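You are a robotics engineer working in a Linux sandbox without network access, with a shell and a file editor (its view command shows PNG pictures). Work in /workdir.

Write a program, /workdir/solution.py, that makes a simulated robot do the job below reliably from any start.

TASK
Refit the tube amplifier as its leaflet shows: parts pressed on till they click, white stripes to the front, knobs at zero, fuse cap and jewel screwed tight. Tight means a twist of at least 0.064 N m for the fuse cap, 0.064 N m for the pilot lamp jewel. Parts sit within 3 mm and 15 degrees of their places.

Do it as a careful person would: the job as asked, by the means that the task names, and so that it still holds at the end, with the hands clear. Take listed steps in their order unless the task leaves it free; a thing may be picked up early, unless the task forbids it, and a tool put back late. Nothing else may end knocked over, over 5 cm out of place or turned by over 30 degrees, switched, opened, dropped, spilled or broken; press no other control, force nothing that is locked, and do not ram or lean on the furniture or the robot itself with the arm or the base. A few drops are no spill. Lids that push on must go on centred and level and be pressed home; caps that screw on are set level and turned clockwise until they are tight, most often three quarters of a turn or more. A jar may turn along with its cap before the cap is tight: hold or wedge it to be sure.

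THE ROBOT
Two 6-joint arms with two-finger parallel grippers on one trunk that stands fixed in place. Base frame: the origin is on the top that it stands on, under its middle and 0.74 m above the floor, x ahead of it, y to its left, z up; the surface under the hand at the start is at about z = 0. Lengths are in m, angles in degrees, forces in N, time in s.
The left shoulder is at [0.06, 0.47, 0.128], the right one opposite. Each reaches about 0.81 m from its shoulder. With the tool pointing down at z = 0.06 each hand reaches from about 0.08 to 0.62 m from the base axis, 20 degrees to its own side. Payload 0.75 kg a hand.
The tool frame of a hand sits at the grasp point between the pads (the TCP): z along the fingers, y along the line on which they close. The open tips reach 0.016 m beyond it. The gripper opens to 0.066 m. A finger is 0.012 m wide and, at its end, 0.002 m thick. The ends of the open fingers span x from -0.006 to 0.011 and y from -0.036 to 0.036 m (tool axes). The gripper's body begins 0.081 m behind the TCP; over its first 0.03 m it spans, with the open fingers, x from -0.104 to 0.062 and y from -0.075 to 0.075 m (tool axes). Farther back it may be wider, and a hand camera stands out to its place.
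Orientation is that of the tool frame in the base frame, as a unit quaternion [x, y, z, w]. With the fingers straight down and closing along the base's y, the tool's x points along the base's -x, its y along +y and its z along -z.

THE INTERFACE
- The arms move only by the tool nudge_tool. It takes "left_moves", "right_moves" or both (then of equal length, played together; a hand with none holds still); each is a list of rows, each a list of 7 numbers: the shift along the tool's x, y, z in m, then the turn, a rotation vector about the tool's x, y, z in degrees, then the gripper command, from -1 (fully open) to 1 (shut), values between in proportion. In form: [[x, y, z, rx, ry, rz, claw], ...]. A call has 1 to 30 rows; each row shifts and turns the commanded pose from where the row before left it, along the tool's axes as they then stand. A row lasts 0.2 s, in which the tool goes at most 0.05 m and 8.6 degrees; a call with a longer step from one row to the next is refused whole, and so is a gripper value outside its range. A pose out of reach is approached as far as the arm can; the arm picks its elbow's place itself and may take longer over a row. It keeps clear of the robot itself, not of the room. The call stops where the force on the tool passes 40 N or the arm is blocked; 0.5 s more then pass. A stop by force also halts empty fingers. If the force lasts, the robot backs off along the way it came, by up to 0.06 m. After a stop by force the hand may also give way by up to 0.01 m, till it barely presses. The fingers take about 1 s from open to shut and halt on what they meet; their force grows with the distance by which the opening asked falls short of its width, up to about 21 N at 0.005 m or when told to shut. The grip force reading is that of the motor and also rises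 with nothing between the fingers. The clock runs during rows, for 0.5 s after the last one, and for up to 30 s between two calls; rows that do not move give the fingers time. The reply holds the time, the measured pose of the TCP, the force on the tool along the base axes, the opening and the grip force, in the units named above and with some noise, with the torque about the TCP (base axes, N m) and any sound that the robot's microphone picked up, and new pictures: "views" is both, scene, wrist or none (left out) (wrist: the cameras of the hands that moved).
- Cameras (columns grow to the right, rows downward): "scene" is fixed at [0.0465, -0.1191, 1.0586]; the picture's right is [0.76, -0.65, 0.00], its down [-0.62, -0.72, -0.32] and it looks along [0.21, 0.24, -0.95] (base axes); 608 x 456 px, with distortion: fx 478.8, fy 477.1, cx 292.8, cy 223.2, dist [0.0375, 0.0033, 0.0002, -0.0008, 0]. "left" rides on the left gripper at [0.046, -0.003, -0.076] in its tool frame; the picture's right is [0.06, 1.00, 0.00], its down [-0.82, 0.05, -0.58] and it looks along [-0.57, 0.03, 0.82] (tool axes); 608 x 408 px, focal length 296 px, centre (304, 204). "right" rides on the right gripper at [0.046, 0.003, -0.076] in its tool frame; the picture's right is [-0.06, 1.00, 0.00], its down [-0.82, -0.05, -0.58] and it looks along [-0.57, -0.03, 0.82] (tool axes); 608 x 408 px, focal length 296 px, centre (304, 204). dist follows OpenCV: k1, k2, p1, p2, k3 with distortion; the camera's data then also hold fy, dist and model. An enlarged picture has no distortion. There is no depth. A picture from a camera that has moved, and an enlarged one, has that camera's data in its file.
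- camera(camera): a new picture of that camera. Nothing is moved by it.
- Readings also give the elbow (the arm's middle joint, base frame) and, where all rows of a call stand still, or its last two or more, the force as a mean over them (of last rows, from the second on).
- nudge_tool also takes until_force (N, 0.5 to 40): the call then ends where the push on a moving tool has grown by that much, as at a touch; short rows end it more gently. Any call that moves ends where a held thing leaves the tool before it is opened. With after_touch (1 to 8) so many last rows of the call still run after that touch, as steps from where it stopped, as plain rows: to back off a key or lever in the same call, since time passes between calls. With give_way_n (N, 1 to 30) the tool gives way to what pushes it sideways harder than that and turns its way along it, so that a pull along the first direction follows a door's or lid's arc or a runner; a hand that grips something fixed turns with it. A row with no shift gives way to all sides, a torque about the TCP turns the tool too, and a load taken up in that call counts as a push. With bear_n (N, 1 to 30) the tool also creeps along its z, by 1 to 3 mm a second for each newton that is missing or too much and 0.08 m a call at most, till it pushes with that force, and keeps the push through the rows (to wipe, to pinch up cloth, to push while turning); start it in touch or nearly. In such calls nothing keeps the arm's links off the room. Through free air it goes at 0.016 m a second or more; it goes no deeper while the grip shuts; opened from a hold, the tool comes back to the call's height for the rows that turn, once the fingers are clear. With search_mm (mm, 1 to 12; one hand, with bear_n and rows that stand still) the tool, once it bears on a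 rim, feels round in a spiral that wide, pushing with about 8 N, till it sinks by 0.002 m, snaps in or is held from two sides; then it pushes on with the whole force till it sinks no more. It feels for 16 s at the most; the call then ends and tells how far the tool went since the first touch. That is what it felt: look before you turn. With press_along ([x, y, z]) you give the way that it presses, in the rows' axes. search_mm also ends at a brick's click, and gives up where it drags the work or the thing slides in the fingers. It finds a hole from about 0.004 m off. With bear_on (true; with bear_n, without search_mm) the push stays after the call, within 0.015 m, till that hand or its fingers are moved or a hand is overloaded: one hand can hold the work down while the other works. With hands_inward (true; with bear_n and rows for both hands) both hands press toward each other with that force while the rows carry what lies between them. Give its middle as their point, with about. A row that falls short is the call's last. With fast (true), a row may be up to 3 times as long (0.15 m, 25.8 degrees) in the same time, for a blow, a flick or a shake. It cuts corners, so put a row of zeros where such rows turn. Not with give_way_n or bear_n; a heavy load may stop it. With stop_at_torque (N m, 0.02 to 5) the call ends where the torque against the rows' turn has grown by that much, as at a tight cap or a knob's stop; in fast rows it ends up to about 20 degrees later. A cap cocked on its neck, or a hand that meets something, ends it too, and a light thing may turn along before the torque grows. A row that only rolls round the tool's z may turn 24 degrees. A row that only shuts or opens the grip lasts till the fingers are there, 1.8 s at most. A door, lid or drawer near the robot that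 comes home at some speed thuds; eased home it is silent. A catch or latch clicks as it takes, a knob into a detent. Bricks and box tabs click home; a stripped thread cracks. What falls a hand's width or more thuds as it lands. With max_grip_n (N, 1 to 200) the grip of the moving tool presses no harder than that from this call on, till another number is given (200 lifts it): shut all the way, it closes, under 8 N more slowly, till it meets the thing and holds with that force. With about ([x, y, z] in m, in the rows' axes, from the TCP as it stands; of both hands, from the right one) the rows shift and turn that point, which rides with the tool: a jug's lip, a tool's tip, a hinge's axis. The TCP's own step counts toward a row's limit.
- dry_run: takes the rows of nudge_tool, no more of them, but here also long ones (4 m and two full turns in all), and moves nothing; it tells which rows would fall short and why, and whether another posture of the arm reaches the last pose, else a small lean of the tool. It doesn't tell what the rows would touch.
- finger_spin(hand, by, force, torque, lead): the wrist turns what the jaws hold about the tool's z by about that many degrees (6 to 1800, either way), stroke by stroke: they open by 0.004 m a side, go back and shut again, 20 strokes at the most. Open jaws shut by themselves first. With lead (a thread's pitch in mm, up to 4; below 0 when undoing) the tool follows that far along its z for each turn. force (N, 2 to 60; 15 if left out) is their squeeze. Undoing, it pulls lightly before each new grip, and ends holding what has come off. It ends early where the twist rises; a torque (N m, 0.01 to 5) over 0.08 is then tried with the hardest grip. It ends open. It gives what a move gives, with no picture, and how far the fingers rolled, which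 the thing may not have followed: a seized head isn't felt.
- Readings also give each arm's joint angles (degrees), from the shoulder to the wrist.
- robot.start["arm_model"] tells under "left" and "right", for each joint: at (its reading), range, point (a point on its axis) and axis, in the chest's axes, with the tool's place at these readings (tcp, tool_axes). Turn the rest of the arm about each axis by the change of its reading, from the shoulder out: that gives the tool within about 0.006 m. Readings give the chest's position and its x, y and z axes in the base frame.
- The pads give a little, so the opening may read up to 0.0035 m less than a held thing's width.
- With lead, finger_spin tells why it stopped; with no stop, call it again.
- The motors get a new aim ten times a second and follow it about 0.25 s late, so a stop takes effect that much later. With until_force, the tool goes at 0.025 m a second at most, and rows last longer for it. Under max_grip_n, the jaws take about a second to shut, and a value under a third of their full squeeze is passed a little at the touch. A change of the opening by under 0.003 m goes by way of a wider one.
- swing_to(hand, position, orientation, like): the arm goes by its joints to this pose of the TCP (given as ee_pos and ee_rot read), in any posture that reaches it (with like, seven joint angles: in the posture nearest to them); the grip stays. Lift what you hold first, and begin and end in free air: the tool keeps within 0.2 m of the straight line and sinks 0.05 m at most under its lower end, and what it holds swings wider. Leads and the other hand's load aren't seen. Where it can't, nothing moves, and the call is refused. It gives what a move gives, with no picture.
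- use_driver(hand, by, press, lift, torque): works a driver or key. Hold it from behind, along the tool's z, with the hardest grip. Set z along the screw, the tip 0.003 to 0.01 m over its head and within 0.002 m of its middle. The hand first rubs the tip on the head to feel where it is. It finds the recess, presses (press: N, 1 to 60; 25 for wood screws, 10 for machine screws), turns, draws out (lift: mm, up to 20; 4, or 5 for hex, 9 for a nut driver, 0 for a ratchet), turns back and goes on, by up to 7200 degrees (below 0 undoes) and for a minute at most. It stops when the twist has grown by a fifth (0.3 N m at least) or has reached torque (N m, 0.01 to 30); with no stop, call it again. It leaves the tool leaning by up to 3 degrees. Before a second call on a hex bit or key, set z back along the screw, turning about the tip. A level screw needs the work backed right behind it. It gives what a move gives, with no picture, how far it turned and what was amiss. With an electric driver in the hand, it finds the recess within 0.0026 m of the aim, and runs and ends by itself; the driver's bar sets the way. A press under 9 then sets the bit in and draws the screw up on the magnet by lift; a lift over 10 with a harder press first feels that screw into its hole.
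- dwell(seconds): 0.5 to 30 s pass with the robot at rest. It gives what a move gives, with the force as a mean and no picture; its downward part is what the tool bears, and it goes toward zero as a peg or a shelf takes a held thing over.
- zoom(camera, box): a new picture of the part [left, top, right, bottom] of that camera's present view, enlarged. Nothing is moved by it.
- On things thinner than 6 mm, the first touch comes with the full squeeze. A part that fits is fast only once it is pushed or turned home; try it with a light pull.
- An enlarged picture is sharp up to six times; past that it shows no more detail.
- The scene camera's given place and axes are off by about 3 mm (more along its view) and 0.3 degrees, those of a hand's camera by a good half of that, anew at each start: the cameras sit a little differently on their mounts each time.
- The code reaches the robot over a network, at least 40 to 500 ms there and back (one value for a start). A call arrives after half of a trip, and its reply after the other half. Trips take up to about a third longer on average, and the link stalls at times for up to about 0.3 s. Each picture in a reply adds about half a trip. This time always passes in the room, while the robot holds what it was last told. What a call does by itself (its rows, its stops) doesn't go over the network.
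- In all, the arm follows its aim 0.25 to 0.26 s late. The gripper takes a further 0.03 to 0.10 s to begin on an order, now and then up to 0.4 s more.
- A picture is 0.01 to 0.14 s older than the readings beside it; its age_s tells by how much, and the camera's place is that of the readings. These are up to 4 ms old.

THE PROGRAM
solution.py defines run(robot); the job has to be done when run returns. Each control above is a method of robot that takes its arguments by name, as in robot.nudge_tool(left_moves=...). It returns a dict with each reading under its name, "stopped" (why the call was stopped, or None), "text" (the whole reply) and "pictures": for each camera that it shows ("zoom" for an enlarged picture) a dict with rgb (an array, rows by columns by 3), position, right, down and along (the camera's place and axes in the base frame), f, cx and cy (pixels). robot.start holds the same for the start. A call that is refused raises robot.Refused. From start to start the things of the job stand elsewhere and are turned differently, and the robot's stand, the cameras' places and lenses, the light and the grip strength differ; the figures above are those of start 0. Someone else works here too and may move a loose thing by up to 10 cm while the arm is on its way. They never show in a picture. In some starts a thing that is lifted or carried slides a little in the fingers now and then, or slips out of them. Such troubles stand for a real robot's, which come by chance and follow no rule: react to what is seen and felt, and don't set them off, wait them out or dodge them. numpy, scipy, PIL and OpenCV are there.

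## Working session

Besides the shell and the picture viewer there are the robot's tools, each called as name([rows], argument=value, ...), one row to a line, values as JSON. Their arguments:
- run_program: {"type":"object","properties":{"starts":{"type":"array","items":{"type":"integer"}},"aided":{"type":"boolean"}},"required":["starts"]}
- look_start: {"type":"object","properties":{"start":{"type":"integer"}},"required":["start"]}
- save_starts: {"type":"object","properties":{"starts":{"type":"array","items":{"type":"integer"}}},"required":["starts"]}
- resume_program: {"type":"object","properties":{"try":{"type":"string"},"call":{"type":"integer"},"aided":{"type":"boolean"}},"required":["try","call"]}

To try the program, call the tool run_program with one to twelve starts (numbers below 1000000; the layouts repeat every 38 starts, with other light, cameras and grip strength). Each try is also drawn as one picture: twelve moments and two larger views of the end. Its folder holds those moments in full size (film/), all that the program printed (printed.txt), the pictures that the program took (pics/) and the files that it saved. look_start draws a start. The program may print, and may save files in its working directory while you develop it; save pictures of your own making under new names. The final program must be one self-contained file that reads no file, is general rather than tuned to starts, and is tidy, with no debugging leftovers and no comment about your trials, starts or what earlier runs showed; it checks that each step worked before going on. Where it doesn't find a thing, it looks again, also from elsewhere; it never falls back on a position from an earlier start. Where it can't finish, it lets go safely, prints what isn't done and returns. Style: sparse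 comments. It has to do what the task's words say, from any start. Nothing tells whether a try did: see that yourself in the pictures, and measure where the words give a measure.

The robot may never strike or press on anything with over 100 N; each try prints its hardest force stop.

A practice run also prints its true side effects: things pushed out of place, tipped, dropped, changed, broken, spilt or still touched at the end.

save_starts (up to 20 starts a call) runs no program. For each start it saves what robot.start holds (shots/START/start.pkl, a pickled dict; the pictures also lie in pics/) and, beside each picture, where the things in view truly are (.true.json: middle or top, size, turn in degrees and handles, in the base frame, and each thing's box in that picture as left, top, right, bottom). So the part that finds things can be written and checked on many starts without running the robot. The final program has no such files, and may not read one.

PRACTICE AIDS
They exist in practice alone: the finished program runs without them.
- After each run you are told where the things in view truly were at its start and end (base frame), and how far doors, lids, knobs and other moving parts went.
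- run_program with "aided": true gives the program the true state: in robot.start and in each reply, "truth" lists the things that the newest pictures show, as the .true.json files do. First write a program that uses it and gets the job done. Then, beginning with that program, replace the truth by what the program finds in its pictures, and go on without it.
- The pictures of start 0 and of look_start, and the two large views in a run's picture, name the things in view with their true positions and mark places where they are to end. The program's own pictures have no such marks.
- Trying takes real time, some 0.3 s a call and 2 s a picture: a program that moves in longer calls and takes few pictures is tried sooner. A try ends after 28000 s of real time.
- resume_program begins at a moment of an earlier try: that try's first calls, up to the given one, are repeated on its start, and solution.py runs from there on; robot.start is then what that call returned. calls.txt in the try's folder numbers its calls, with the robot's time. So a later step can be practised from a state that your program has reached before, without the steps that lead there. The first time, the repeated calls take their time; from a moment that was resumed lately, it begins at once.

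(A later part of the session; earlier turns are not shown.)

```bash
cd /workdir; cat src/e_bench.py src/f_plan.py src/z_dev.py
```

```text
# ---------------------------------------------------------------- what stands where

Kind = namedtuple('Kind', 'hold depth width rim seat places spin')
PREAMPS = [(-2.05, 10.17), (-57, 10.15), (-112, 10.17)]
# Height of the hold and its depth beyond the TCP, width there, heights of the socket's rim and of the seated foot.
KINDS = dict(
    power=Kind(.072, .007, .0294, .0157, .0025, [(-52, -55.8), (-112, -55.8)], 180),
    rectifier=Kind(.054, .005, .038, .0157, .0025, [(7.95, -55.8)], 180),
    capacitor=Kind(.053, .007, .0348, .0157, .0025, [(115.77, 12.12), (57.9, 12.15)], 180),
    preamp=Kind(.036, .007, .0218, .010, .0024, PREAMPS, None),
    shield=Kind(.045, .007, .0281, .0595, .002, PREAMPS, None),
    bulb=Kind(.020, .0105, .0124, .010, 0, [(82.85, 68.1)], None),
    fuse=Kind(.027, .011, .0064, .020, .001, [(124.8, 68.1)], None),
    jewel=Kind(.012, .010, .0236, .028, .004, [(82.85, 68.1)], None),
    cap=Kind(.018, .008, .0235, .033, .0115, [(124.8, 68.1)], None),
    knob=Kind(.013, .009, .0206, .0147, .004, [(u + .2, 66.1) for u in DIALS], 135))
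SOCKETS = dict(power=(.018, .0157), rectifier=(.018, .0157), capacitor=(.018, .0157), preamp=(.013, .0167),
               bulb=(.0105, .010), fuse=(.011, .02), knob=(.004, .0147))
BLOCKS = [corners(on_deck(-148, -93, -56), on_deck(148, 93, 0)), corners(on_deck(58, -88, 0), on_deck(140, -26, 64))]
CIRCLE = np.c_[np.cos(np.arange(20) * np.pi / 10), np.sin(np.arange(20) * np.pi / 10), np.zeros(20)]
SLIDE = np.c_[np.zeros((3, 3)), np.eye(3)]
MARGINS, DREAD = np.array([0, .0015, .003, .0045, .006, .009, .0135, .021]), np.array([30, 15, 8, 4, 2, 1, .5, .2])


class Part:
    """Its pose has z along its axis from the foot, and x toward its stripe or pointer."""

    def __init__(self, kind, P, score=1.):
        self.kind, self.pose, self.score = kind, P, score
        self.shape, self.spec = SHAPES[kind], KINDS[kind]
        self.place, self.hole, self.grip, self.width = None, None, None, 0.

    @property
    def lying(self):
        return self.pose[2, 2] < .7

    @property
    def middle(self):
        return apply(self.pose, UP * self.shape.height / 2)

    def hull(self, margin=0.):
        ring = CIRCLE * (self.shape.radius + margin)
        return np.r_[ring - UP * margin, ring + UP * (self.shape.height + margin)]


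class Relief:
    """Heights over the bench, grown by several margins."""

    def __init__(self, heights):
        self.layers = np.stack([cv2.dilate(heights, cv2.getStructuringElement(cv2.MORPH_ELLIPSE, (2 * round(m / CELL) + 1,) * 2))
                                + np.float32(m / 3) for m in MARGINS], -1)

    def under(self, points):
        j, i = np.rint(cell_of(points)).astype(int).T
        return self.layers[i.clip(0, PLAN[0] - 1), j.clip(0, PLAN[1] - 1)]

    def danger(self, points):
        depth = (self.under(points) - points[:, 2:]).max(0)
        return DREAD @ np.clip(depth / .002, 0, 1) + 1000 * max(depth[0], 0)


def raise_to(plan, points):
    np.maximum(plan, paint(np.zeros_like(plan), points, float(points[:, 2].max())), out=plan)


class Bench:
    """The rack, the parts and whatever else stands about."""

    def __init__(self):
        self.chassis, self.rack, self.parts, self.emptied = None, None, [], []
        self.clutter = np.zeros(PLAN, np.float32)

    def seat(self, kind, k):
        spec = KINDS[kind]
        return self.chassis @ pose(rz(rad(spec.spin or 0)), on_deck(*spec.places[k], 1000 * spec.seat))

    def blocks(self):
        return [apply(self.chassis, b) for b in BLOCKS]

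    def rack_block(self, margin=0.):
        return apply(self.rack, corners([-RACK[0] - margin, -RACK[1] - margin, 0], RACK + [margin, margin, 0]))

    def relief(self, *skipped):
        plan = self.clutter.copy()
        for block in self.blocks() + [self.rack_block(), CIRCLE * .045 + UP]:
            raise_to(plan, block)
        for kind, (radius, height) in SOCKETS.items():
            for u, v in KINDS[kind].places:
                raise_to(plan, apply(self.chassis, on_deck(u, v, 1000 * height) + radius * CIRCLE))
        for part in self.parts:
            if part not in skipped and part.grip is None:
                raise_to(plan, apply(part.pose, part.hull()))
        return Relief(plan)

    def loose(self, kind):
        return [p for p in self.parts if p.kind == kind and p.place is None]

    def seated(self, kind, k):
        """The parts that are in the socket for this one."""
        return [p for p in self.parts if p.place == k and p.spec.places == KINDS[kind].places]

    def missing(self, kind):
        return len(KINDS[kind].places) - sum(p.kind == kind for p in self.parts)

    def map_clutter(self, views):
        heights = np.arange(0, .125, .015)
        bare = bare_bench(views, heights)
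        plan = np.where(bare.any(0), heights[bare.argmax(0)], .125).astype(np.float32)
        plan = cv2.dilate(plan * cv2.morphologyEx(np.uint8(plan > 0), cv2.MORPH_OPEN, np.ones((4, 4))), np.ones((7, 7)))
        paint(plan, apply(self.chassis, corners(on_deck(-170, -120), on_deck(170, 115))), 0)
        paint(plan, self.rack_block(.02), 0)
        boards = self.boards(views, bare[0])
        self.clutter = np.where(cv2.dilate(boards, np.ones((19, 21))) > 0, boards, plan)
        return bare[0]

    @staticmethod
    def boards(views, bare):
        """Heights of the leaflets, which lean back from a pale edge that has no bench behind it."""
        x, y, heights = CELLS[..., 0], CELLS[0, :, 1], np.zeros(PLAN, np.float32)
        paper = cv2.morphologyEx(np.uint8(colour_map(views, 'paper', .003) > .5), cv2.MORPH_OPEN, np.ones((3, 5))) > 0
        edge = np.where(paper & ~bare & (x > .49) & (x < .66), x, 1).min(0)
        runs, count = label(median_filter(bare[(x[:, 0] > .59) & (x[:, 0] < .62)].mean(0), 21) < .5)
        for k in range(1, count + 1):
            run = runs == k
            if (edge[run] < 1).sum() < 25:
                continue
            slopes = np.linspace(-.12, .12, 49)[:, None]
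            feet = edge[run] - slopes * y[run]
            votes = (np.abs(feet[:, ::4, None] - feet[:, None]) < .002).sum(-1) * (edge[run][::4] < 1)
            i, j = np.unravel_index(votes.argmax(), votes.shape)
            depth, along = x - slopes[i] * y - feet[i, 4 * j], y + slopes[i] * x
            foot = along[(np.abs(depth - .012) < .003) & ~bare & binary_dilation(run, iterations=14)]
            heights = np.maximum(heights, np.clip(2.9 * (depth + .003), 0, .3) * (along > foot.min() - .002) * (along < foot.max() + .002))
        return heights.astype(np.float32)

    def verify(self, views, kind, P, axes):
        """The part as the best views show it near this pose."""
        shown = best_views(views, apply(P, UP * SHAPES[kind].height * .7), 5)
        fits = sorted((fit([v], SHAPES[kind], P, axes, Edges=Silhouette) for v in shown), key=lambda f: -f[1])[:3]
        if not fits:
            return Part(kind, P, 0.)
        return Part(kind, shifted(P, np.mean([gap(Q, P) for Q, _ in fits], 0)), np.mean([s for _, s in fits]))

    def find_standing(self, views, kind, count, bare):
        free = np.ones(PLAN, np.float32)
        paint(free, self.blocks()[0], 0)
        for part in self.parts:
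            paint(free, apply(part.pose, part.hull(.002)), 0)
        if kind != 'capacitor':
            free *= paint(np.clip(1.6 * mean_within(bare, .03, .02), 0, 1), self.rack_block(), 0)
        if kind in RINGS:
            free *= ring_map(views, *RINGS[kind])
        if kind in PATCHES:
            free *= patch_map(views, *PATCHES[kind]).clip(0)
        found = []
        for strength, spot in peaks(free, count + 2):
            racked = (np.abs(apply(inv(self.rack), [*spot, 0])) < RACK).all()
            part = self.verify(views, kind, pose(p=[*spot, .006 * racked]), .003 * SLIDE[:2])
            part.hole = tuple(spot) if racked else None
            part.score += .3 * strength - .15
            found.append(part)
        return sorted(found, key=lambda p: -p.score)[:count]

    def take_stock(self, views):
        for view in views:
            view.blocks = self.blocks()
        self.rack, _ = find_rack(views)
        bare = self.map_clutter(views)
        self.parts = [p for p in self.parts if p.place is not None]
        for kind, holes in RACK_HOLES.items():
            for hole in holes:
                if hole not in self.emptied:
                    self.parts.append(Part(kind, self.rack @ pose(p=hole)))
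                    self.parts[-1].hole = hole
        for kind in ('capacitor', 'shield', 'knob', 'jewel', 'cap', 'bulb'):
            if self.missing(kind):
                self.parts += [p for p in self.find_standing(views, kind, self.missing(kind), bare) if p.score > .35]
        count, labels, stats, middles = cv2.connectedComponentsWithStats(np.uint8(self.clutter > 0))
        for k in range(1, count):
            if stats[k, 4] < 900 and min(norm(cell_of(p.middle) - middles[k]) for p in self.parts) < .042 / CELL:
                self.clutter[labels == k] = 0
        for part in self.parts:
            paint(self.clutter, apply(part.pose, part.hull(.008)), 0)
            if part.kind in MARKS and part.place is None:
                part.pose = part.pose @ pose(rz(find_mark(best_views(views, part.middle, 14), part.kind, part.pose)[0]))


# ---------------------------------------------------------------- choosing how to hold a part

PITCHES, SPINS = rad([0, 8, -8, 16, -16, 24, -24, 32, -32, 40, -40, 48, -48, 56, 64]), rad(np.arange(0, 360, 10))
SCREWED = ('jewel', 'cap')
# The cost of standing a part on the bench on the way, and of fitting it with the hand leaning by 10 degrees.
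DETOUR = dict(power=25, rectifier=25, capacitor=12, preamp=20, fuse=20, bulb=14, shield=5, jewel=5, cap=5, knob=4)
LEANING = dict(jewel=1e3, cap=1e3, knob=1, shield=1.2)
PRINTED = np.array([on_deck(u, v) for _, u, v, _ in WORDS] + [on_deck(u + d, 66 + e) for u in DIALS for d, e in ((-12, 6), (12, 6), (0, -13))])
Move = namedtuple('Move', 'cost part arm spin pitch goal place')


def hold(spec, spin, pitch):
    """The tool's pose in the frame of a held part."""
    return pose(downward(spin, pitch), UP * spec.hold) @ pose(p=[-.002, 0, -spec.depth])


def strain(q):
    return (max(0, rad(42) - q[2]) / rad(10)) ** 2 + (q[3] / rad(45)) ** 2 + (max(0, abs(q[5]) - rad(150)) / rad(10)) ** 2 \
        + (max(0, q[4] - rad(115)) / rad(5)) ** 2


def hold_costs(arm, relief, spec, P, opening, rise, chassis=None):
    """The cost of each pitch and spin of the hand on a part at this pose."""
    table, points = np.full((len(PITCHES), len(SPINS)), np.inf), hand_points(round(opening, 3))
    if norm(P[:2, 3] - shoulder(arm.sign)[:2]) > .76:
        return table
    for i, pitch in enumerate(PITCHES):
        for j, spin in enumerate(SPINS):
            T = P @ hold(spec, spin, pitch)
            q = arm.joints(T) if abs(T[2, 1]) < .08 or P[2, 2] > .7 else None
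            q = None if q is None else arm.joints(moved(T, UP * rise))
            if q is None:
                continue
            table[i, j] = strain(q) + relief.danger(apply(T, points))
            if chassis is not None:
                seen = apply(inv(moved(T, UP * (rise + .015)) @ arm.mount) @ chassis, PRINTED)
                u, v = (seen[:, :2] / np.maximum(seen[:, 2:], 1e-3)).T
                table[i, j] += .5 * max(0, 5 - ((np.abs(u) < .95) & (v < -.2) & (v > -.65)).sum())
    return table


def plan(bench, arms, parts, k):
    """The cheapest way to bring one of these parts to its place k, or first to a spot on the bench."""
    kind, spec, shape = parts[0].kind, parts[0].spec, parts[0].shape
    seat, opening, free = bench.seat(kind, k), spec.width + .012, spec.spin is None
    around = bench.relief(*bench.seated(kind, k))
    lean = LEANING.get(kind, .8) * (PITCHES[:, None] / rad(10)) ** 2
    fitting = [hold_costs(arm, around, spec, seat, spec.width + .008, spec.rim - spec.seat + .014, bench.chassis) + lean for arm in arms]
    if kind in SCREWED:
        for table in fitting:
            room = [np.cumprod([np.roll(table[0], way * j) < table[0].min() + 4 for j in range(1, 6)], 0).sum(0) for way in (1, -1)]
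            table[0] += 16 / (1 + room[0] + room[1])

    def join(a, b, free):
        """The cheapest hold for both tables: cost, pitch and the spin in each."""
        if free:
            i = (a.min(1) + b.min(1)).argmin()
            return a[i].min() + b[i].min(), PITCHES[i], SPINS[a[i].argmin()], SPINS[b[i].argmin()]
        i, j = np.unravel_index((a + b).argmin(), a.shape)
        return (a + b)[i, j], PITCHES[i], SPINS[j], SPINS[j]

    moves, stops, slant = [], None, .1 * (PITCHES[:, None] / rad(10)) ** 2
    for part in parts:
        relief = bench.relief(part)
        rise = .02 + (RACK[2] - part.pose[2, 3] if part.hole else 0) + max(shape.height - spec.hold, 0)
        taking = [hold_costs(arm, relief, spec, part.pose, opening, rise) + slant for arm in arms]
        for arm, a, b in zip(arms, taking, fitting):
            cost, pitch, spin, other = join(a, b, free)
            moves.append(Move(cost, part, arm, spin, pitch, seat @ pose(rz(other - spin)), k))
        if min(m.cost for m in moves) < DETOUR[kind] + min(table.min() for table in fitting):
            continue
        if stops is None:
            stops = []
            for P in spare_spots(bench):
                tables = [hold_costs(arm, around, spec, P, opening, .03 + shape.height - spec.hold) + slant for arm in arms]
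                onward = [min(join(np.roll(a, -j, 1), b, free)[0] for a, b in zip(tables, fitting)) for j in range(len(SPINS))]
                stops.append((P, tables, onward))
        for P, tables, onward in stops:
            for arm, a, b in zip(arms, taking, tables):
                for j, later in enumerate(onward):
                    cost, pitch, spin, _ = join(a, np.roll(b, -j, 1), False)
                    moves.append(Move(cost + later + DETOUR[kind], part, arm, spin, pitch, P @ pose(rz(SPINS[j])), None))
    return min(moves, key=lambda m: m.cost)


def spare_spots(bench):
    """Clear spots on the bench: one for both arms and one near each."""
    layers = bench.relief().layers
    room = np.minimum(cv2.distanceTransform(np.uint8(layers[..., 0] < .002), cv2.DIST_L2, 5) * CELL, .065)
    spots = []
    for middle in ([.16, 0], [.18, .15], [.18, -.15]):
        _, _, _, (j, i) = cv2.minMaxLoc(room - .15 * norm(CELLS - middle, axis=-1))
        spots.append(pose(p=[*CELLS[i, j], 0]))
    return spots


import pickle, sys, os, time
np.set_printoptions(precision=2, suppress=True, linewidth=200)
MM = np.array([57.3, 57.3, 57.3, 1e3, 1e3, 1e3])
LOGF, COUNT, CALLS = None, 0, 0
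def log(*a):
    global LOGF
    if LOGF is None: LOGF = open('dev.txt', 'w')
    print(*a, file=LOGF, flush=True)
def keep(name, view, **k):
    global COUNT
    COUNT += 1; name = 'k%03d_%s' % (COUNT, name)
    pickle.dump(dict(rgb=cv2.imencode('.jpg', view.rgb[..., ::-1], [cv2.IMWRITE_JPEG_QUALITY, 96])[1], K=view.K, T=view.T, q=view.q, open=np.packbits(view.open), **k), open(name + '.pkl', 'wb'))
def note(a):
    r = a.reply
    extra = [l for l in r['text'].split('\n') if not l.startswith(('t:', 'left_', 'right_', 'chest', 'left j', 'right j', 'heard: snap', ' stops so far', 'stops so far')) and l.strip() and 'stops so far' not in l[:20]]
    if extra or r['stopped']: log('  !! t%.0f' % r['t'], r['stopped'] or '', ' '.join(extra)[:200])
def dev_survey(job, views):
    global COUNT
    COUNT += 1; b = job.bench; c = job.cell
    out = [dict(rgb=cv2.imencode('.jpg', v.rgb[..., ::-1], [cv2.IMWRITE_JPEG_QUALITY, 97])[1], K=v.K, T=v.T, q=v.q, open=np.packbits(v.open), wood=v.wood) for v in views]
    pickle.dump(dict(chassis=b.chassis, views=out, errors=[a.errors for a in c.arms], mounts=[a.mount for a in c.arms], emptied=b.emptied,
                     parts=[p.__dict__ | dict(shape=None, spec=None) for p in b.parts]), open('k%03d_survey.pkl' % COUNT, 'wb'))
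    log('SURVEY k%03d' % COUNT, len(views), 'views; missing', [k for k in KINDS if b.missing(k)], 'scores', np.array([p.score for p in b.parts if p.score != 1 and p.place is None]))
def dev_check(job, part):
    a = job.arm; a.lift(max(.002, apply(part.pose, part.hull())[:, 2].max() + .034 - a.tool()[2, 3]), .02, 2)
    v = job.closeup(part, part.pose); P, s = fit([v], part.shape.plain, part.pose, SLIDE * [[.001], [.001], [.004]])
    txt = ''
    if part.kind in ('knob', 'capacitor'):
        m, cl = find_mark([v], part.kind, P); txt = 'mark %.0f (%.2f)' % (deg(wrap(m)), cl)
    log('check', part.kind, (P - part.pose)[:3, 3] * 1000, 'score %.2f' % s, txt, a.heard, 'cpu %.0f' % time.process_time()); keep('done_' + part.kind, v, P=P, P0=part.pose, kind=part.kind)
SURVEYS = 0
def dev_may_survey():
    global SURVEYS
    SURVEYS += 1
    return SURVEYS <= 2
def dev_trouble(job):
    if job.arm is not None: keep('trouble', job.arm.look())
```

```bash
cd /workdir; cat src/b_shape.py src/b_sight.py src/b_spot.py
```

```text
# ---------------------------------------------------------------- shapes of the parts

# Colours as logarithms of the ratio to the bench's red, green and blue.
TINTS = dict(bench=(0, 0, 0), glass=(-.1, -.06, .04), steel=(-.12, -.1, -.04), lid=(-.05, .2, .55), hole=(-1.5, -1.3, -1.),
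             dot=(-.7, -.45, -.05), black=(-1.5, -1.4, -1.2), sheen=(-1.1, -.85, -.45), cream=(.25, .42, .55),
             shade=(-.15, -.05, 0), skirt=(-.15, -.05, 0), red=(0, -1.6, -1.1), brass=(-.1, -.3, -1.), gold=(0, -.05, -.6),
             brown=(-.75, -1.3, -1.5), mica=(-.2, 0, .25), chrome=(-.8, -.6, -.3), plate=(-1., -.85, -.55),
             label=(.05, .15, .25), neck=(-.55, -.8, -.75), dusk=(-.9, -.8, -.6), rack=(-.35, -.55, -.55), rim=(-.5, -.9, -.95), stem=(-1.1, -.95, -.7))


class Shape:
    """A solid of revolution, from profiles that run upward: radius and height (mm), tint of the face that ends there."""

    def __init__(self, *profiles, lines=()):
        faces = [(a[0], a[1], b[0], b[1] + .01 * (a[1] == b[1]), b[2]) for p in profiles for a, b in zip(p, p[1:])]
        self.profiles, self.lines = profiles, lines
        self.faces = np.array([f[:4] for f in faces], float)
        self.names = np.array([f[4] for f in faces] + ['bench'])
        self.tints = np.array([TINTS[n] for n in self.names], np.float32)
        self.rings = np.array([a[:2] for p in profiles for a in p if a[0] > .5 and p[-1][2] != 'plate'], float)
        self.height, self.radius = self.rings[:, 1].max() / 1000, self.rings[:, 0].max() / 1000
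        self.cache, self.plain = {}, Shape(*profiles) if lines else self

    def cast(self, eye, rays):
        """The face that each ray shows (-1 for none) and the distance to the first opaque one."""
        r0, h0, r1, h1 = self.faces.T
        k, d = (r1 - r0) / (h1 - h0), rays[:, :, None]
        r = r0 + k * (eye[2] - h0)
        a = d[:, 0] ** 2 + d[:, 1] ** 2 - (k * d[:, 2]) ** 2
        b = eye[0] * d[:, 0] + eye[1] * d[:, 1] - r * k * d[:, 2]
        square = b * b - a * (eye[0] ** 2 + eye[1] ** 2 - r * r)
        t = (np.array([-1, 1])[:, None, None] * np.sqrt(np.abs(square)) - b) / a
        s = (eye[2] + t * d[:, 2] - h0) / (h1 - h0)
        t = np.where((square > 0) & (s >= 0) & (s <= 1), t, np.inf).min(0)
        ranked = t + 1e4 * (self.names[:-1] == 'glass')
        return np.where(np.isfinite(t.min(1)), ranked.argmin(1), -1), ranked.min(1)

    def edges(self, eye, spacing):
        """Points on the edges seen from an eye at [x, 0, z]: places, normals, faces on either side."""
        key = (round(eye[0] * 500), round(eye[2] * 500), round(spacing * 1e4))
        if key not in self.cache:
            eye, spacing = np.array([2. * key[0] + .01, 0, 2 * key[1]]), key[2] / 10
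            X, D = [], []
            for r, h in self.rings:
                n = max(8, int(6.3 * r / spacing))
                a = (np.arange(n) + .5) * 2 * np.pi / n
                X.append(np.c_[r * np.cos(a), r * np.sin(a), h + 0 * a])
                D.append(np.c_[-np.sin(a), np.cos(a), 0 * a])
            for (r0, h0, r1, h1), name in zip(self.faces, self.names):
                c = (r0 + (r1 - r0) / (h1 - h0) * (eye[2] - h0)) / eye[0]
                if abs(c) < 1 and name != 'plate':
                    n = max(1, int(np.hypot(r1 - r0, h1 - h0) * np.hypot(eye[0], 30) / norm(eye) / spacing))
                    for s in np.sqrt(1 - c * c) * np.array([-1, 1]):
                        a, b = np.array([r0 * c, r0 * s, h0]), np.array([r1 * c, r1 * s, h1])
                        X.append(a + (b - a) * ((np.arange(n) + .5) / n)[:, None])
                        D.append(np.tile(b - a, (n, 1)))
            X, D = np.concatenate(X), np.concatenate(D)
            N = unit(np.cross(X - eye, D))
            (a, near), (b, far) = (self.cast(eye, unit(X + e * N - eye)) for e in (-.03, .03))
            depth = norm(X - eye, axis=1)
            seen = (np.minimum(near, far) > depth - 2) & (self.names[a] != self.names[b])
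            self.cache[key] = X[seen] / 1000, N[seen], a[seen], b[seen]
        return self.cache[key]


FLUTES = [(r * np.cos(rad(7.5 * k)), r * np.sin(rad(7.5 * k))) for k, r in enumerate([9.65, 9.65, 10.5, 10.5] * 12)][1:]
POINTER = [(10.6, -.95), (.5, -.95), (.5, .95), (10.6, .95), (10.6, -.95)]
PEG = [(0, 0), (4, 0, 'black'), (4, 14, 'black')]
SHAPES = dict(
    power=Shape(PEG + [(16.15, 14, 'brown'), (16.15, 33.3, 'brown'), (14.7, 33.3, 'rim'), (0, 33.3, 'neck')],
                [(7, 42), (7, 79.5, 'plate')], [(0, 80.5), (12.05, 80.5, 'mica')],
                [(11.5, 89.4), (8.3, 95.5, 'chrome'), (0, 98, 'chrome')],
                [(14.7, 33.3), (14.7, 91.5, 'glass'), (12.2, 96.7, 'glass'), (6, 100, 'glass'), (0, 101, 'glass')]),
    rectifier=Shape(PEG + [(16.15, 14, 'black'), (16.15, 33, 'black'), (14.5, 33, 'sheen'), (0, 33, 'dusk')],
                    [(6, 42), (6, 70, 'plate')], [(0, 71), (12.05, 71, 'mica')],
                    [(11.5, 80), (8.4, 86, 'chrome'), (0, 88.5, 'chrome')],
                    [(14.5, 33), (19, 54, 'glass'), (14.3, 73, 'glass'), (13, 85, 'glass'), (7, 91, 'glass'), (0, 92, 'glass')]),
    capacitor=Shape(PEG + [(16, 14, 'black'), (16, 22, 'black'), (17.4, 22, 'steel'), (17.4, 74.5, 'steel'),
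                           (15.9, 76, 'steel'), (6, 76, 'lid'), (0, 76, 'dot')]),
    preamp=Shape([(0, 16), (9.65, 16, 'mica')], [(6.5, 18), (6.5, 34.4, 'plate')], [(0, 35.4), (9.65, 35.4, 'mica')],
                 [(9.45, 42.2), (7, 47.7, 'chrome'), (0, 50.5, 'chrome')],
                 [(9.7, 7), (10.9, 9, 'glass'), (10.9, 45.5, 'glass'), (7, 51, 'glass'), (1.3, 53, 'glass'), (1.1, 57, 'glass')]),
    shield=Shape([(14.05, 0), (14.05, 63.3, 'steel'), (4.95, 63.3, 'lid'), (0, 63.3, 'hole')]),
    bulb=Shape([(4, 0), (4.55, .8, 'brass'), (4.55, 10, 'brass'), (1.25, 10, 'gold'), (.6, 18.3, 'stem'), (0, 18.3, 'stem')],
               [(6.2, 10), (6.2, 23, 'glass'), (4, 26.6, 'glass'), (0, 28, 'glass')]),
    fuse=Shape([(3.2, 0), (3.2, 6, 'steel'), (0, 6, 'dot')], [(3.2, 26), (3.2, 31.5, 'steel'), (2.65, 32, 'steel'), (0, 32, 'lid')],
               [(2.85, 6), (2.85, 26, 'glass')]),
    jewel=Shape([(11.6, 0), (11.6, 4, 'steel'), (11.9, 15.8, 'steel'), (10.4, 15.8, 'mica'), (10.4, 22.4, 'red'),
                 (7.6, 27.6, 'red'), (3.8, 29.6, 'red'), (0, 30, 'red')]),
    cap=Shape([(11.2, 0), (11.2, 8.8, 'black'), (11.75, 8.8, 'black'), (11.75, 27.5, 'black'), (0, 27.5, 'sheen')]),
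    knob=Shape([(11.5, 0), (11.5, 3, 'shade'), (10.3, 4.4, 'skirt'), (10.25, 19.1, 'shade'), (0, 19.1, 'cream')], lines=(FLUTES, POINTER)))
RACKED = dict(fuse=Shape([(0, 16), (3.7, 16, 'hole')], *SHAPES['fuse'].profiles[1:]),
              preamp=Shape([(0, 7), (7, 7, 'dusk')], *SHAPES['preamp'].profiles))


def facing(P, view):
    eye = apply(inv(P), view.T[:3, 3])
    return P @ pose(rz(np.arctan2(eye[1], eye[0]))), np.array([norm(eye[:2]), 0, eye[2]])


class Outline:
    """The edges that a part at a pose should show in a close view."""
    WIDTHS = .0012, .0008, .0004, .0003, .0003

    def __init__(self, view, shape, P, width, lowest):
        F, eye = facing(P, view)
        X, N, a, b = shape.edges(eye, min(1.5 * width, shape.radius / 3.5))
        clear = np.isin(shape.names, ('bench', 'glass'))
        self.step = shape.tints[b] - shape.tints[a]
        weight = np.where(clear[a] & clear[b], .2, np.clip(norm(self.step, axis=1), .4, 1)) * (X[:, 2] >= lowest)
        self.X, N, self.weight = self.details(shape, P, eye, X[:, 2], apply(F, X), N @ F[:3, :3].T, weight)
        self.view, self.U = view, view.project(self.X)
        self.normal = unit(view.project(self.X + 1e-4 * N) - self.U)
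        self.scale = view.K[0, 0] / norm(self.X.mean(0) - view.T[:3, 3])
        self.width = max(width * self.scale, 1.)
        self.weight *= view.shows(self.U)

    def details(self, shape, P, eye, heights, X, N, weight):
        weight = np.where(weight > 0, np.maximum(weight, .6), 0)
        if not shape.lines or eye[2] < 2 * shape.height:
            return X, N, weight
        ends = np.array([(a, b) for line in shape.lines for a, b in zip(line, line[1:])]) / 1000
        ends = apply(P, np.dstack([ends, np.full(ends.shape[:2], shape.height)]))
        ends = np.repeat(ends, 1 + (norm(ends[:, 1] - ends[:, 0], axis=1) / .0015).astype(int), 0)
        along = ends[:, 1] - ends[:, 0]
        on_top, low = ends[:, 0] + along * (.2 + np.arange(len(ends)) * .37 % .6)[:, None], heights < .0035
        normals = unit(np.cross(on_top - apply(P, eye[2] * UP), along))
        return np.r_[X[low], on_top], np.r_[N[low], normals], np.r_[weight[low], np.ones(len(ends))]

    def motion(self, P, axes):
        """Pixels that each point moves for each of these twists about the pose."""
        arm = self.X - P[:3, 3]
        return np.stack([(self.view.project(self.X + 1e-4 * (np.cross(a[:3], arm) + a[3:])) - self.U) / 1e-4 for a in axes], -1)

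    def score(self, shifts):
        field = self.view.crests(round(2 * np.log2(max(.00015 * self.scale, .9))), round(self.width) / 2)
        seen, (x, y) = lookup(field, self.U + shifts), self.normal.T
        return np.minimum(seen[..., 0] * (x * x - y * y) + seen[..., 1] * (2 * x * y), 1) @ self.weight


class Silhouette(Outline):
    """The steps in colour that a part on the bench should show in a distant view."""
    WIDTHS = .0024, .0012, .0006, .0006

    def details(self, shape, P, eye, heights, X, N, weight):
        return X, N, weight * self.step.any(1)

    def score(self, shifts):
        U, n = self.U + shifts, self.normal * self.width
        seen = self.view.sample(U + n, .6 * self.width) - self.view.sample(U - n, .6 * self.width)
        size, blind = np.sqrt((seen * seen).sum(-1)), norm(self.step, axis=1) < .3
        return (np.where(blind, size, (seen * unit(self.step + 1e-6)).sum(-1)) / (size + .18) - .35 * blind) @ self.weight


def fit(views, shape, P, axes, lowest=0., Edges=Outline):
    """Move a pose along these twists (each as long as its doubt) until the part's edges meet the pictures'."""
    axes, x, rng = np.array(axes, float), np.zeros(len(axes)), np.random.default_rng(0)
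    widths = [w for w in Edges.WIDTHS if w <= max(shape.radius / 3.5, .0008)]
    for level, width in enumerate(widths):
        Q, last = shifted(P, x @ axes), level == len(widths) - 1
        outlines = [Edges(v, shape, Q, width, lowest) for v in views]
        total = sum(o.weight.sum() for o in outlines)
        if total < 3:
            return P, 0.
        moves = [o.motion(Q, axes) for o in outlines]
        J = np.concatenate([np.einsum('nik,ni->nk', m, o.normal) * np.sqrt(o.weight / total)[:, None] / o.width
                            for m, o in zip(moves, outlines)])
        values, basis = np.linalg.eigh(J.T @ J)
        step = np.minimum((.2 if last else .5) / np.sqrt(np.abs(values) + 1e-9), .6)
        count = int(min(np.prod(3.5 / step if level == 0 else step * 0 + 6), 4000 if level == 0 else 1200))
        draws = rng.normal(size=(count, len(x))) * (.85 if level == 0 else 1.4 * step) * (np.arange(count) > 0)[:, None] @ basis.T
        score = np.concatenate([sum(o.score((d @ m.reshape(-1, len(x)).T).reshape(len(d), -1, 2)) for m, o in zip(moves, outlines))
                                for d in np.array_split(draws, count // 500 + 1)]) / total
        rank = score - .012 * ((draws + x) ** 2).sum(1)
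        near = np.exp((rank - rank.max()) / .008)
        x = x + (near @ draws / near.sum() if level > 1 else draws[rank.argmax()])
    return shifted(P, x @ axes), float(score[rank.argmax()])


MARKS = dict(power=[((16.2, 17), (16.2, 31), 3, 1)], rectifier=[((16.2, 17), (16.2, 31), 3, 1)],
             capacitor=[((7.5, 76), (14.5, 76), 3, 0), ((17.5, 30), (17.5, 68), 3, 0)], knob=[((3.5, 19.1), (9, 19.1), 1.6, -1)])


def find_mark(views, kind, P):
    """The angle of the stripe or pointer in the part's frame, and how clear that is."""
    angles, total = np.arange(360) * np.pi / 180, np.zeros(360)
    out = np.c_[np.cos(angles), np.sin(angles), 0 * angles]
    side = np.cross(UP, out)
    for view in views:
        eye = apply(inv(P), view.T[:3, 3])
        for low, high, width, polarity in MARKS[kind]:
            r, h = np.linspace(low, high, 9).T / 1000
            X = r[:, None, None] * out + h[:, None, None] * UP
            blur = .25e-3 * width * view.K[0, 0] / norm(eye - X.mean((0, 1)))
            U = [view.project(apply(P, X + k * width / 1000 * side)) for k in (-1.1, 0, 1.1)]
            left, middle, right = (view.sample(u, blur) for u in U)
            if polarity:
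                ridge = np.minimum(polarity * (middle - left).mean(-1), polarity * (middle - right).mean(-1))
            else:
                ridge = np.sqrt(np.maximum(((middle - left) * (middle - right)).mean(-1), 0)) * 2
            ridge = np.percentile(np.clip(ridge, 0, None) * view.shows(U[1]), 35, axis=0)
            if low[0] == high[0]:
                ridge *= np.clip((unit(eye[:2] - r[0] * out[:, :2]) * out[:, :2]).sum(1) * 5 - (.5 if polarity else 2), 0, 1)
            total += ridge
    best = total.argmax()
    off = wrap(angles - angles[best])
    near = np.abs(off) < rad(14)
    weight = near * np.maximum(total - total[best] / 2, 1e-9)
    return angles[best] + weight @ off / weight.sum(), total[best] - total[np.abs(off) > rad(25)].max()


# ---------------------------------------------------------------- searching the bench

CELL, PLAN = .0015, (500, 760)
TO_BENCH = np.array([[0, -CELL, .75], [-CELL, 0, .64], [0, 0, 1]])
CELLS = np.stack(np.meshgrid(.75 - CELL * np.arange(PLAN[0]), .64 - CELL * np.arange(PLAN[1]), indexing='ij'), -1).astype(np.float32)
# Seen from above: height (mm) of a part's rings, their radii and how the colour inside differs from that outside.
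RINGS = dict(knob=(19, [(10.3, (.25, .42, .55))]), cap=(27, [(11.7, (-1.1, -.85, -.45))]),
             shield=(63.3, [(14, (-.5, 0, .7)), (5, (-1, -1, -1))]), capacitor=(77, [(17, (-.5, 0, .7)), (6, (-1, -1, -1))]))
# Height (mm), radius and colour of the parts that show as a patch.
PATCHES = dict(bulb=(7, 4.5, 'brass'), jewel=(22, 8, 'red'), cap=(20, 9, 'black'))
# Ranges of brightness, warmth and greenness against the bench's.
HUES = np.array([[1 / 3, 1 / 3, 1 / 3], [1, 0, -1], [-.6, 1, -.4]])
COLOURS = dict(bench=[(-.9, .5), (-.13, .17), (-.03, .03)], rack=[(-1., .1), (-.15, .25), (-.12, -.033)],
               brass=[(-1.5, .6), (-.1, 2), (.035, .3)], red=[(-2, .5), (.1, 3), (-2, -.2)],
               black=[(-4, -.6), (-.8, 0), (-.1, .1)], paper=[(-.45, 1), (-.7, -.2), (-.07, .05)])


def cell_of(points):
    return (np.array([.64, .75]) - np.asarray(points)[..., 1::-1]) / CELL


def paint(plan, points, value):
    """Fill the hull of these points."""
    return cv2.fillConvexPoly(plan, cv2.convexHull(np.int32(np.round(cell_of(points) * 8))), value, shift=3)


def from_above(view, image, height, scale=1, nearest=False):
    """The picture as it falls on a level plane."""
    H = view.K @ inv(view.T)[:3] @ np.array([[1, 0, 0], [0, 1, 0], [0, 0, height], [0, 0, 1]]) @ TO_BENCH
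    return cv2.warpPerspective(image, np.diag([1 / scale, 1 / scale, 1]) @ H, PLAN[::-1],
                               flags=cv2.WARP_INVERSE_MAP | (cv2.INTER_NEAREST if nearest else cv2.INTER_LINEAR))


def sharpness(view, height):
    """How well a view shows each cell of a level plane, from 0 to 1."""
    eye = view.T[:3, 3].astype(np.float32)
    square = ((CELLS - eye[:2]) ** 2).sum(-1) + (eye[2] - height) ** 2
    pixel = square / (eye[2] - height) / view.K[0, 0]
    ahead = (CELLS - eye[:2]) @ view.T[:2, 2] + (height - eye[2]) * view.T[2, 2] > 0
    shown = cv2.erode(from_above(view, view.open, height, 4, True), np.ones((9, 9)))
    for block in view.blocks:
        if block[:, 2].max() > height:
            rays = np.c_[block[:, :2], np.maximum(block[:, 2], height)] - eye
            paint(shown, eye + rays * (height - eye[2]) / rays[:, 2:], 0)
    return (shown * ahead / (1 + (pixel / .0014) ** 2)).astype(np.float32)


def ring_kernel(radius):
    n = int(radius / CELL) + 3
    y, x = np.mgrid[-n:n + 1, -n:n + 1].astype(np.float32)
    r = np.hypot(x, y) + 1e-6
    w = np.exp(-.5 * ((r - radius / CELL) / .7) ** 2)
    return -x / r * w / w.sum(), -y / r * w / w.sum()


def ring_map(views, height, rings):
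    total, weights = np.zeros(PLAN, np.float32), np.full(PLAN, .4, np.float32)
    for view in views:
        weight, response = sharpness(view, height / 1000), 0
        for radius, colour in rings:
            flat = from_above(view, cv2.transform(view.layer(0), unit(np.array([colour], float))), height / 1000)
            gx, gy = cv2.Sobel(flat, -1, 1, 0), cv2.Sobel(flat, -1, 0, 1)
            size = cv2.magnitude(gx, gy) + .3
            kx, ky = ring_kernel(radius / 1000)
            response = response + (cv2.filter2D(gx / size, -1, kx) + cv2.filter2D(gy / size, -1, ky)) / len(rings)
        total += weight * cv2.dilate(np.maximum(response, 0), np.ones((3, 3))) ** 2
        weights += weight
    return np.sqrt(cv2.GaussianBlur(total / weights, (0, 0), .8).clip(0))


def peaks(score, count, apart=.015):
    score, found = score.copy(), []
    for _ in range(count):
        _, best, _, (j, i) = cv2.minMaxLoc(score)
        found.append((best, CELLS[i, j].astype(float)))
        cv2.circle(score, (j, i), int(apart / CELL), -1, -1)
    return found


def bench_hue(views):
    hues = np.concatenate([cv2.transform(v.layer(0)[::8, ::8], HUES).reshape(-1, 3) for v in views])
    return np.median(hues[(hues[:, 1] > .28) & (hues[:, 1] < .7) & (np.abs(hues[:, 2] - .015) < .04)], axis=0)


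def coloured(view, name):
    low, high = np.array(COLOURS[name]).T + view.wood
    return cv2.inRange(cv2.transform(view.layer(0), HUES), low, high)


def colour_map(views, name, height):
    """The share of the views that show this colour in each cell of a level plane."""
    total, weights = np.zeros(PLAN, np.float32), np.full(PLAN, .1, np.float32)
    for view in views:
        weight = sharpness(view, height)
        total += weight * from_above(view, coloured(view, name), height) / 255
        weights += weight
    return total / weights


def bare_bench(views, heights):
    """For each height, the cells through which some view shows the bench."""
    bare = np.zeros((len(heights), *PLAN), bool)
    for view in views:
        wood = cv2.morphologyEx(coloured(view, 'bench'), cv2.MORPH_CLOSE, np.ones((2, 2)))
        wood = cv2.erode(cv2.morphologyEx(wood, cv2.MORPH_OPEN, np.ones((9, 9))), np.ones((3, 3)))
        for k, height in enumerate(heights):
            bare[k] |= (from_above(view, wood, height) > 200) & (sharpness(view, height) > .1)
    return bare


def mean_within(image, outer, inner=0):
    n = int(outer / CELL) + 1
    r = np.hypot(*np.mgrid[-n:n + 1, -n:n + 1]) * CELL
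    kernel = ((r <= outer) & (r >= inner)).astype(np.float32)
    return cv2.filter2D(image.astype(np.float32), -1, kernel / kernel.sum())


def patch_map(views, height, radius, colour):
    share, radius = colour_map(views, colour, height / 1000), radius / 1000
    return mean_within(share, radius) - 2 * mean_within(share, 2 * radius + .012, 2 * radius + .004)


RACK = np.array([.108, .08, .02])
RACK_HOLES = dict(power=[(.081, .0533, .006), (.027, -.0533, .006)], rectifier=[(.081, -.0533, .006)],
                  preamp=[(.027, 0, .013), (-.027, .0533, .013), (-.027, -.0533, .013)], fuse=[(-.081, -.0533, .004)])


def find_rack(views):
    """The rack's pose and the share of it that was seen."""
    share, best = colour_map(views, 'rack', RACK[2]), (-1, None)
    offsets = np.stack(np.mgrid[-100:101, -100:101], -1) * -CELL
    for step, count in ((4, 12), (.5, 5)):
        middle = 0 if best[1] is None else np.arctan2(best[1][1, 0], best[1][0, 0])
        for yaw in middle + rad(step) * np.arange(-count, count + 1):
            outside = (np.abs(offsets @ rz(yaw)[:2, :2]) - RACK[:2]).max(-1)
            kernel = np.clip(-outside / CELL, -1, 1) * (np.abs(outside) < .014)
            _, score, _, (j, i) = cv2.minMaxLoc(cv2.filter2D(share, -1, (kernel / kernel.clip(0).sum()).astype(np.float32)))
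            if score > best[0]:
                best = score, pose(rz(yaw), [*CELLS[i, j], 0])
    return best[::-1]


def best_views(views, point, count):
    def clear(view):
        way = view.T[:3, 3] - point
        for block in view.blocks:
            X = point + way * np.linspace(.01, .5, 40)[:, None]
            hull = cv2.convexHull(np.float32(block[:, :2]))
            if any(cv2.pointPolygonTest(hull, x[:2], False) > 0 for x in X[X[:, 2] < block[:, 2].max()]):
                return False
        return view.shows(view.project(point + .012 * np.r_[np.eye(3), -np.eye(3)])).all()

    return sorted(filter(clear, views), key=lambda v: norm(v.T[:3, 3] - point) ** 2 / v.T[2, 3] / v.K[0, 0])[:count]
```

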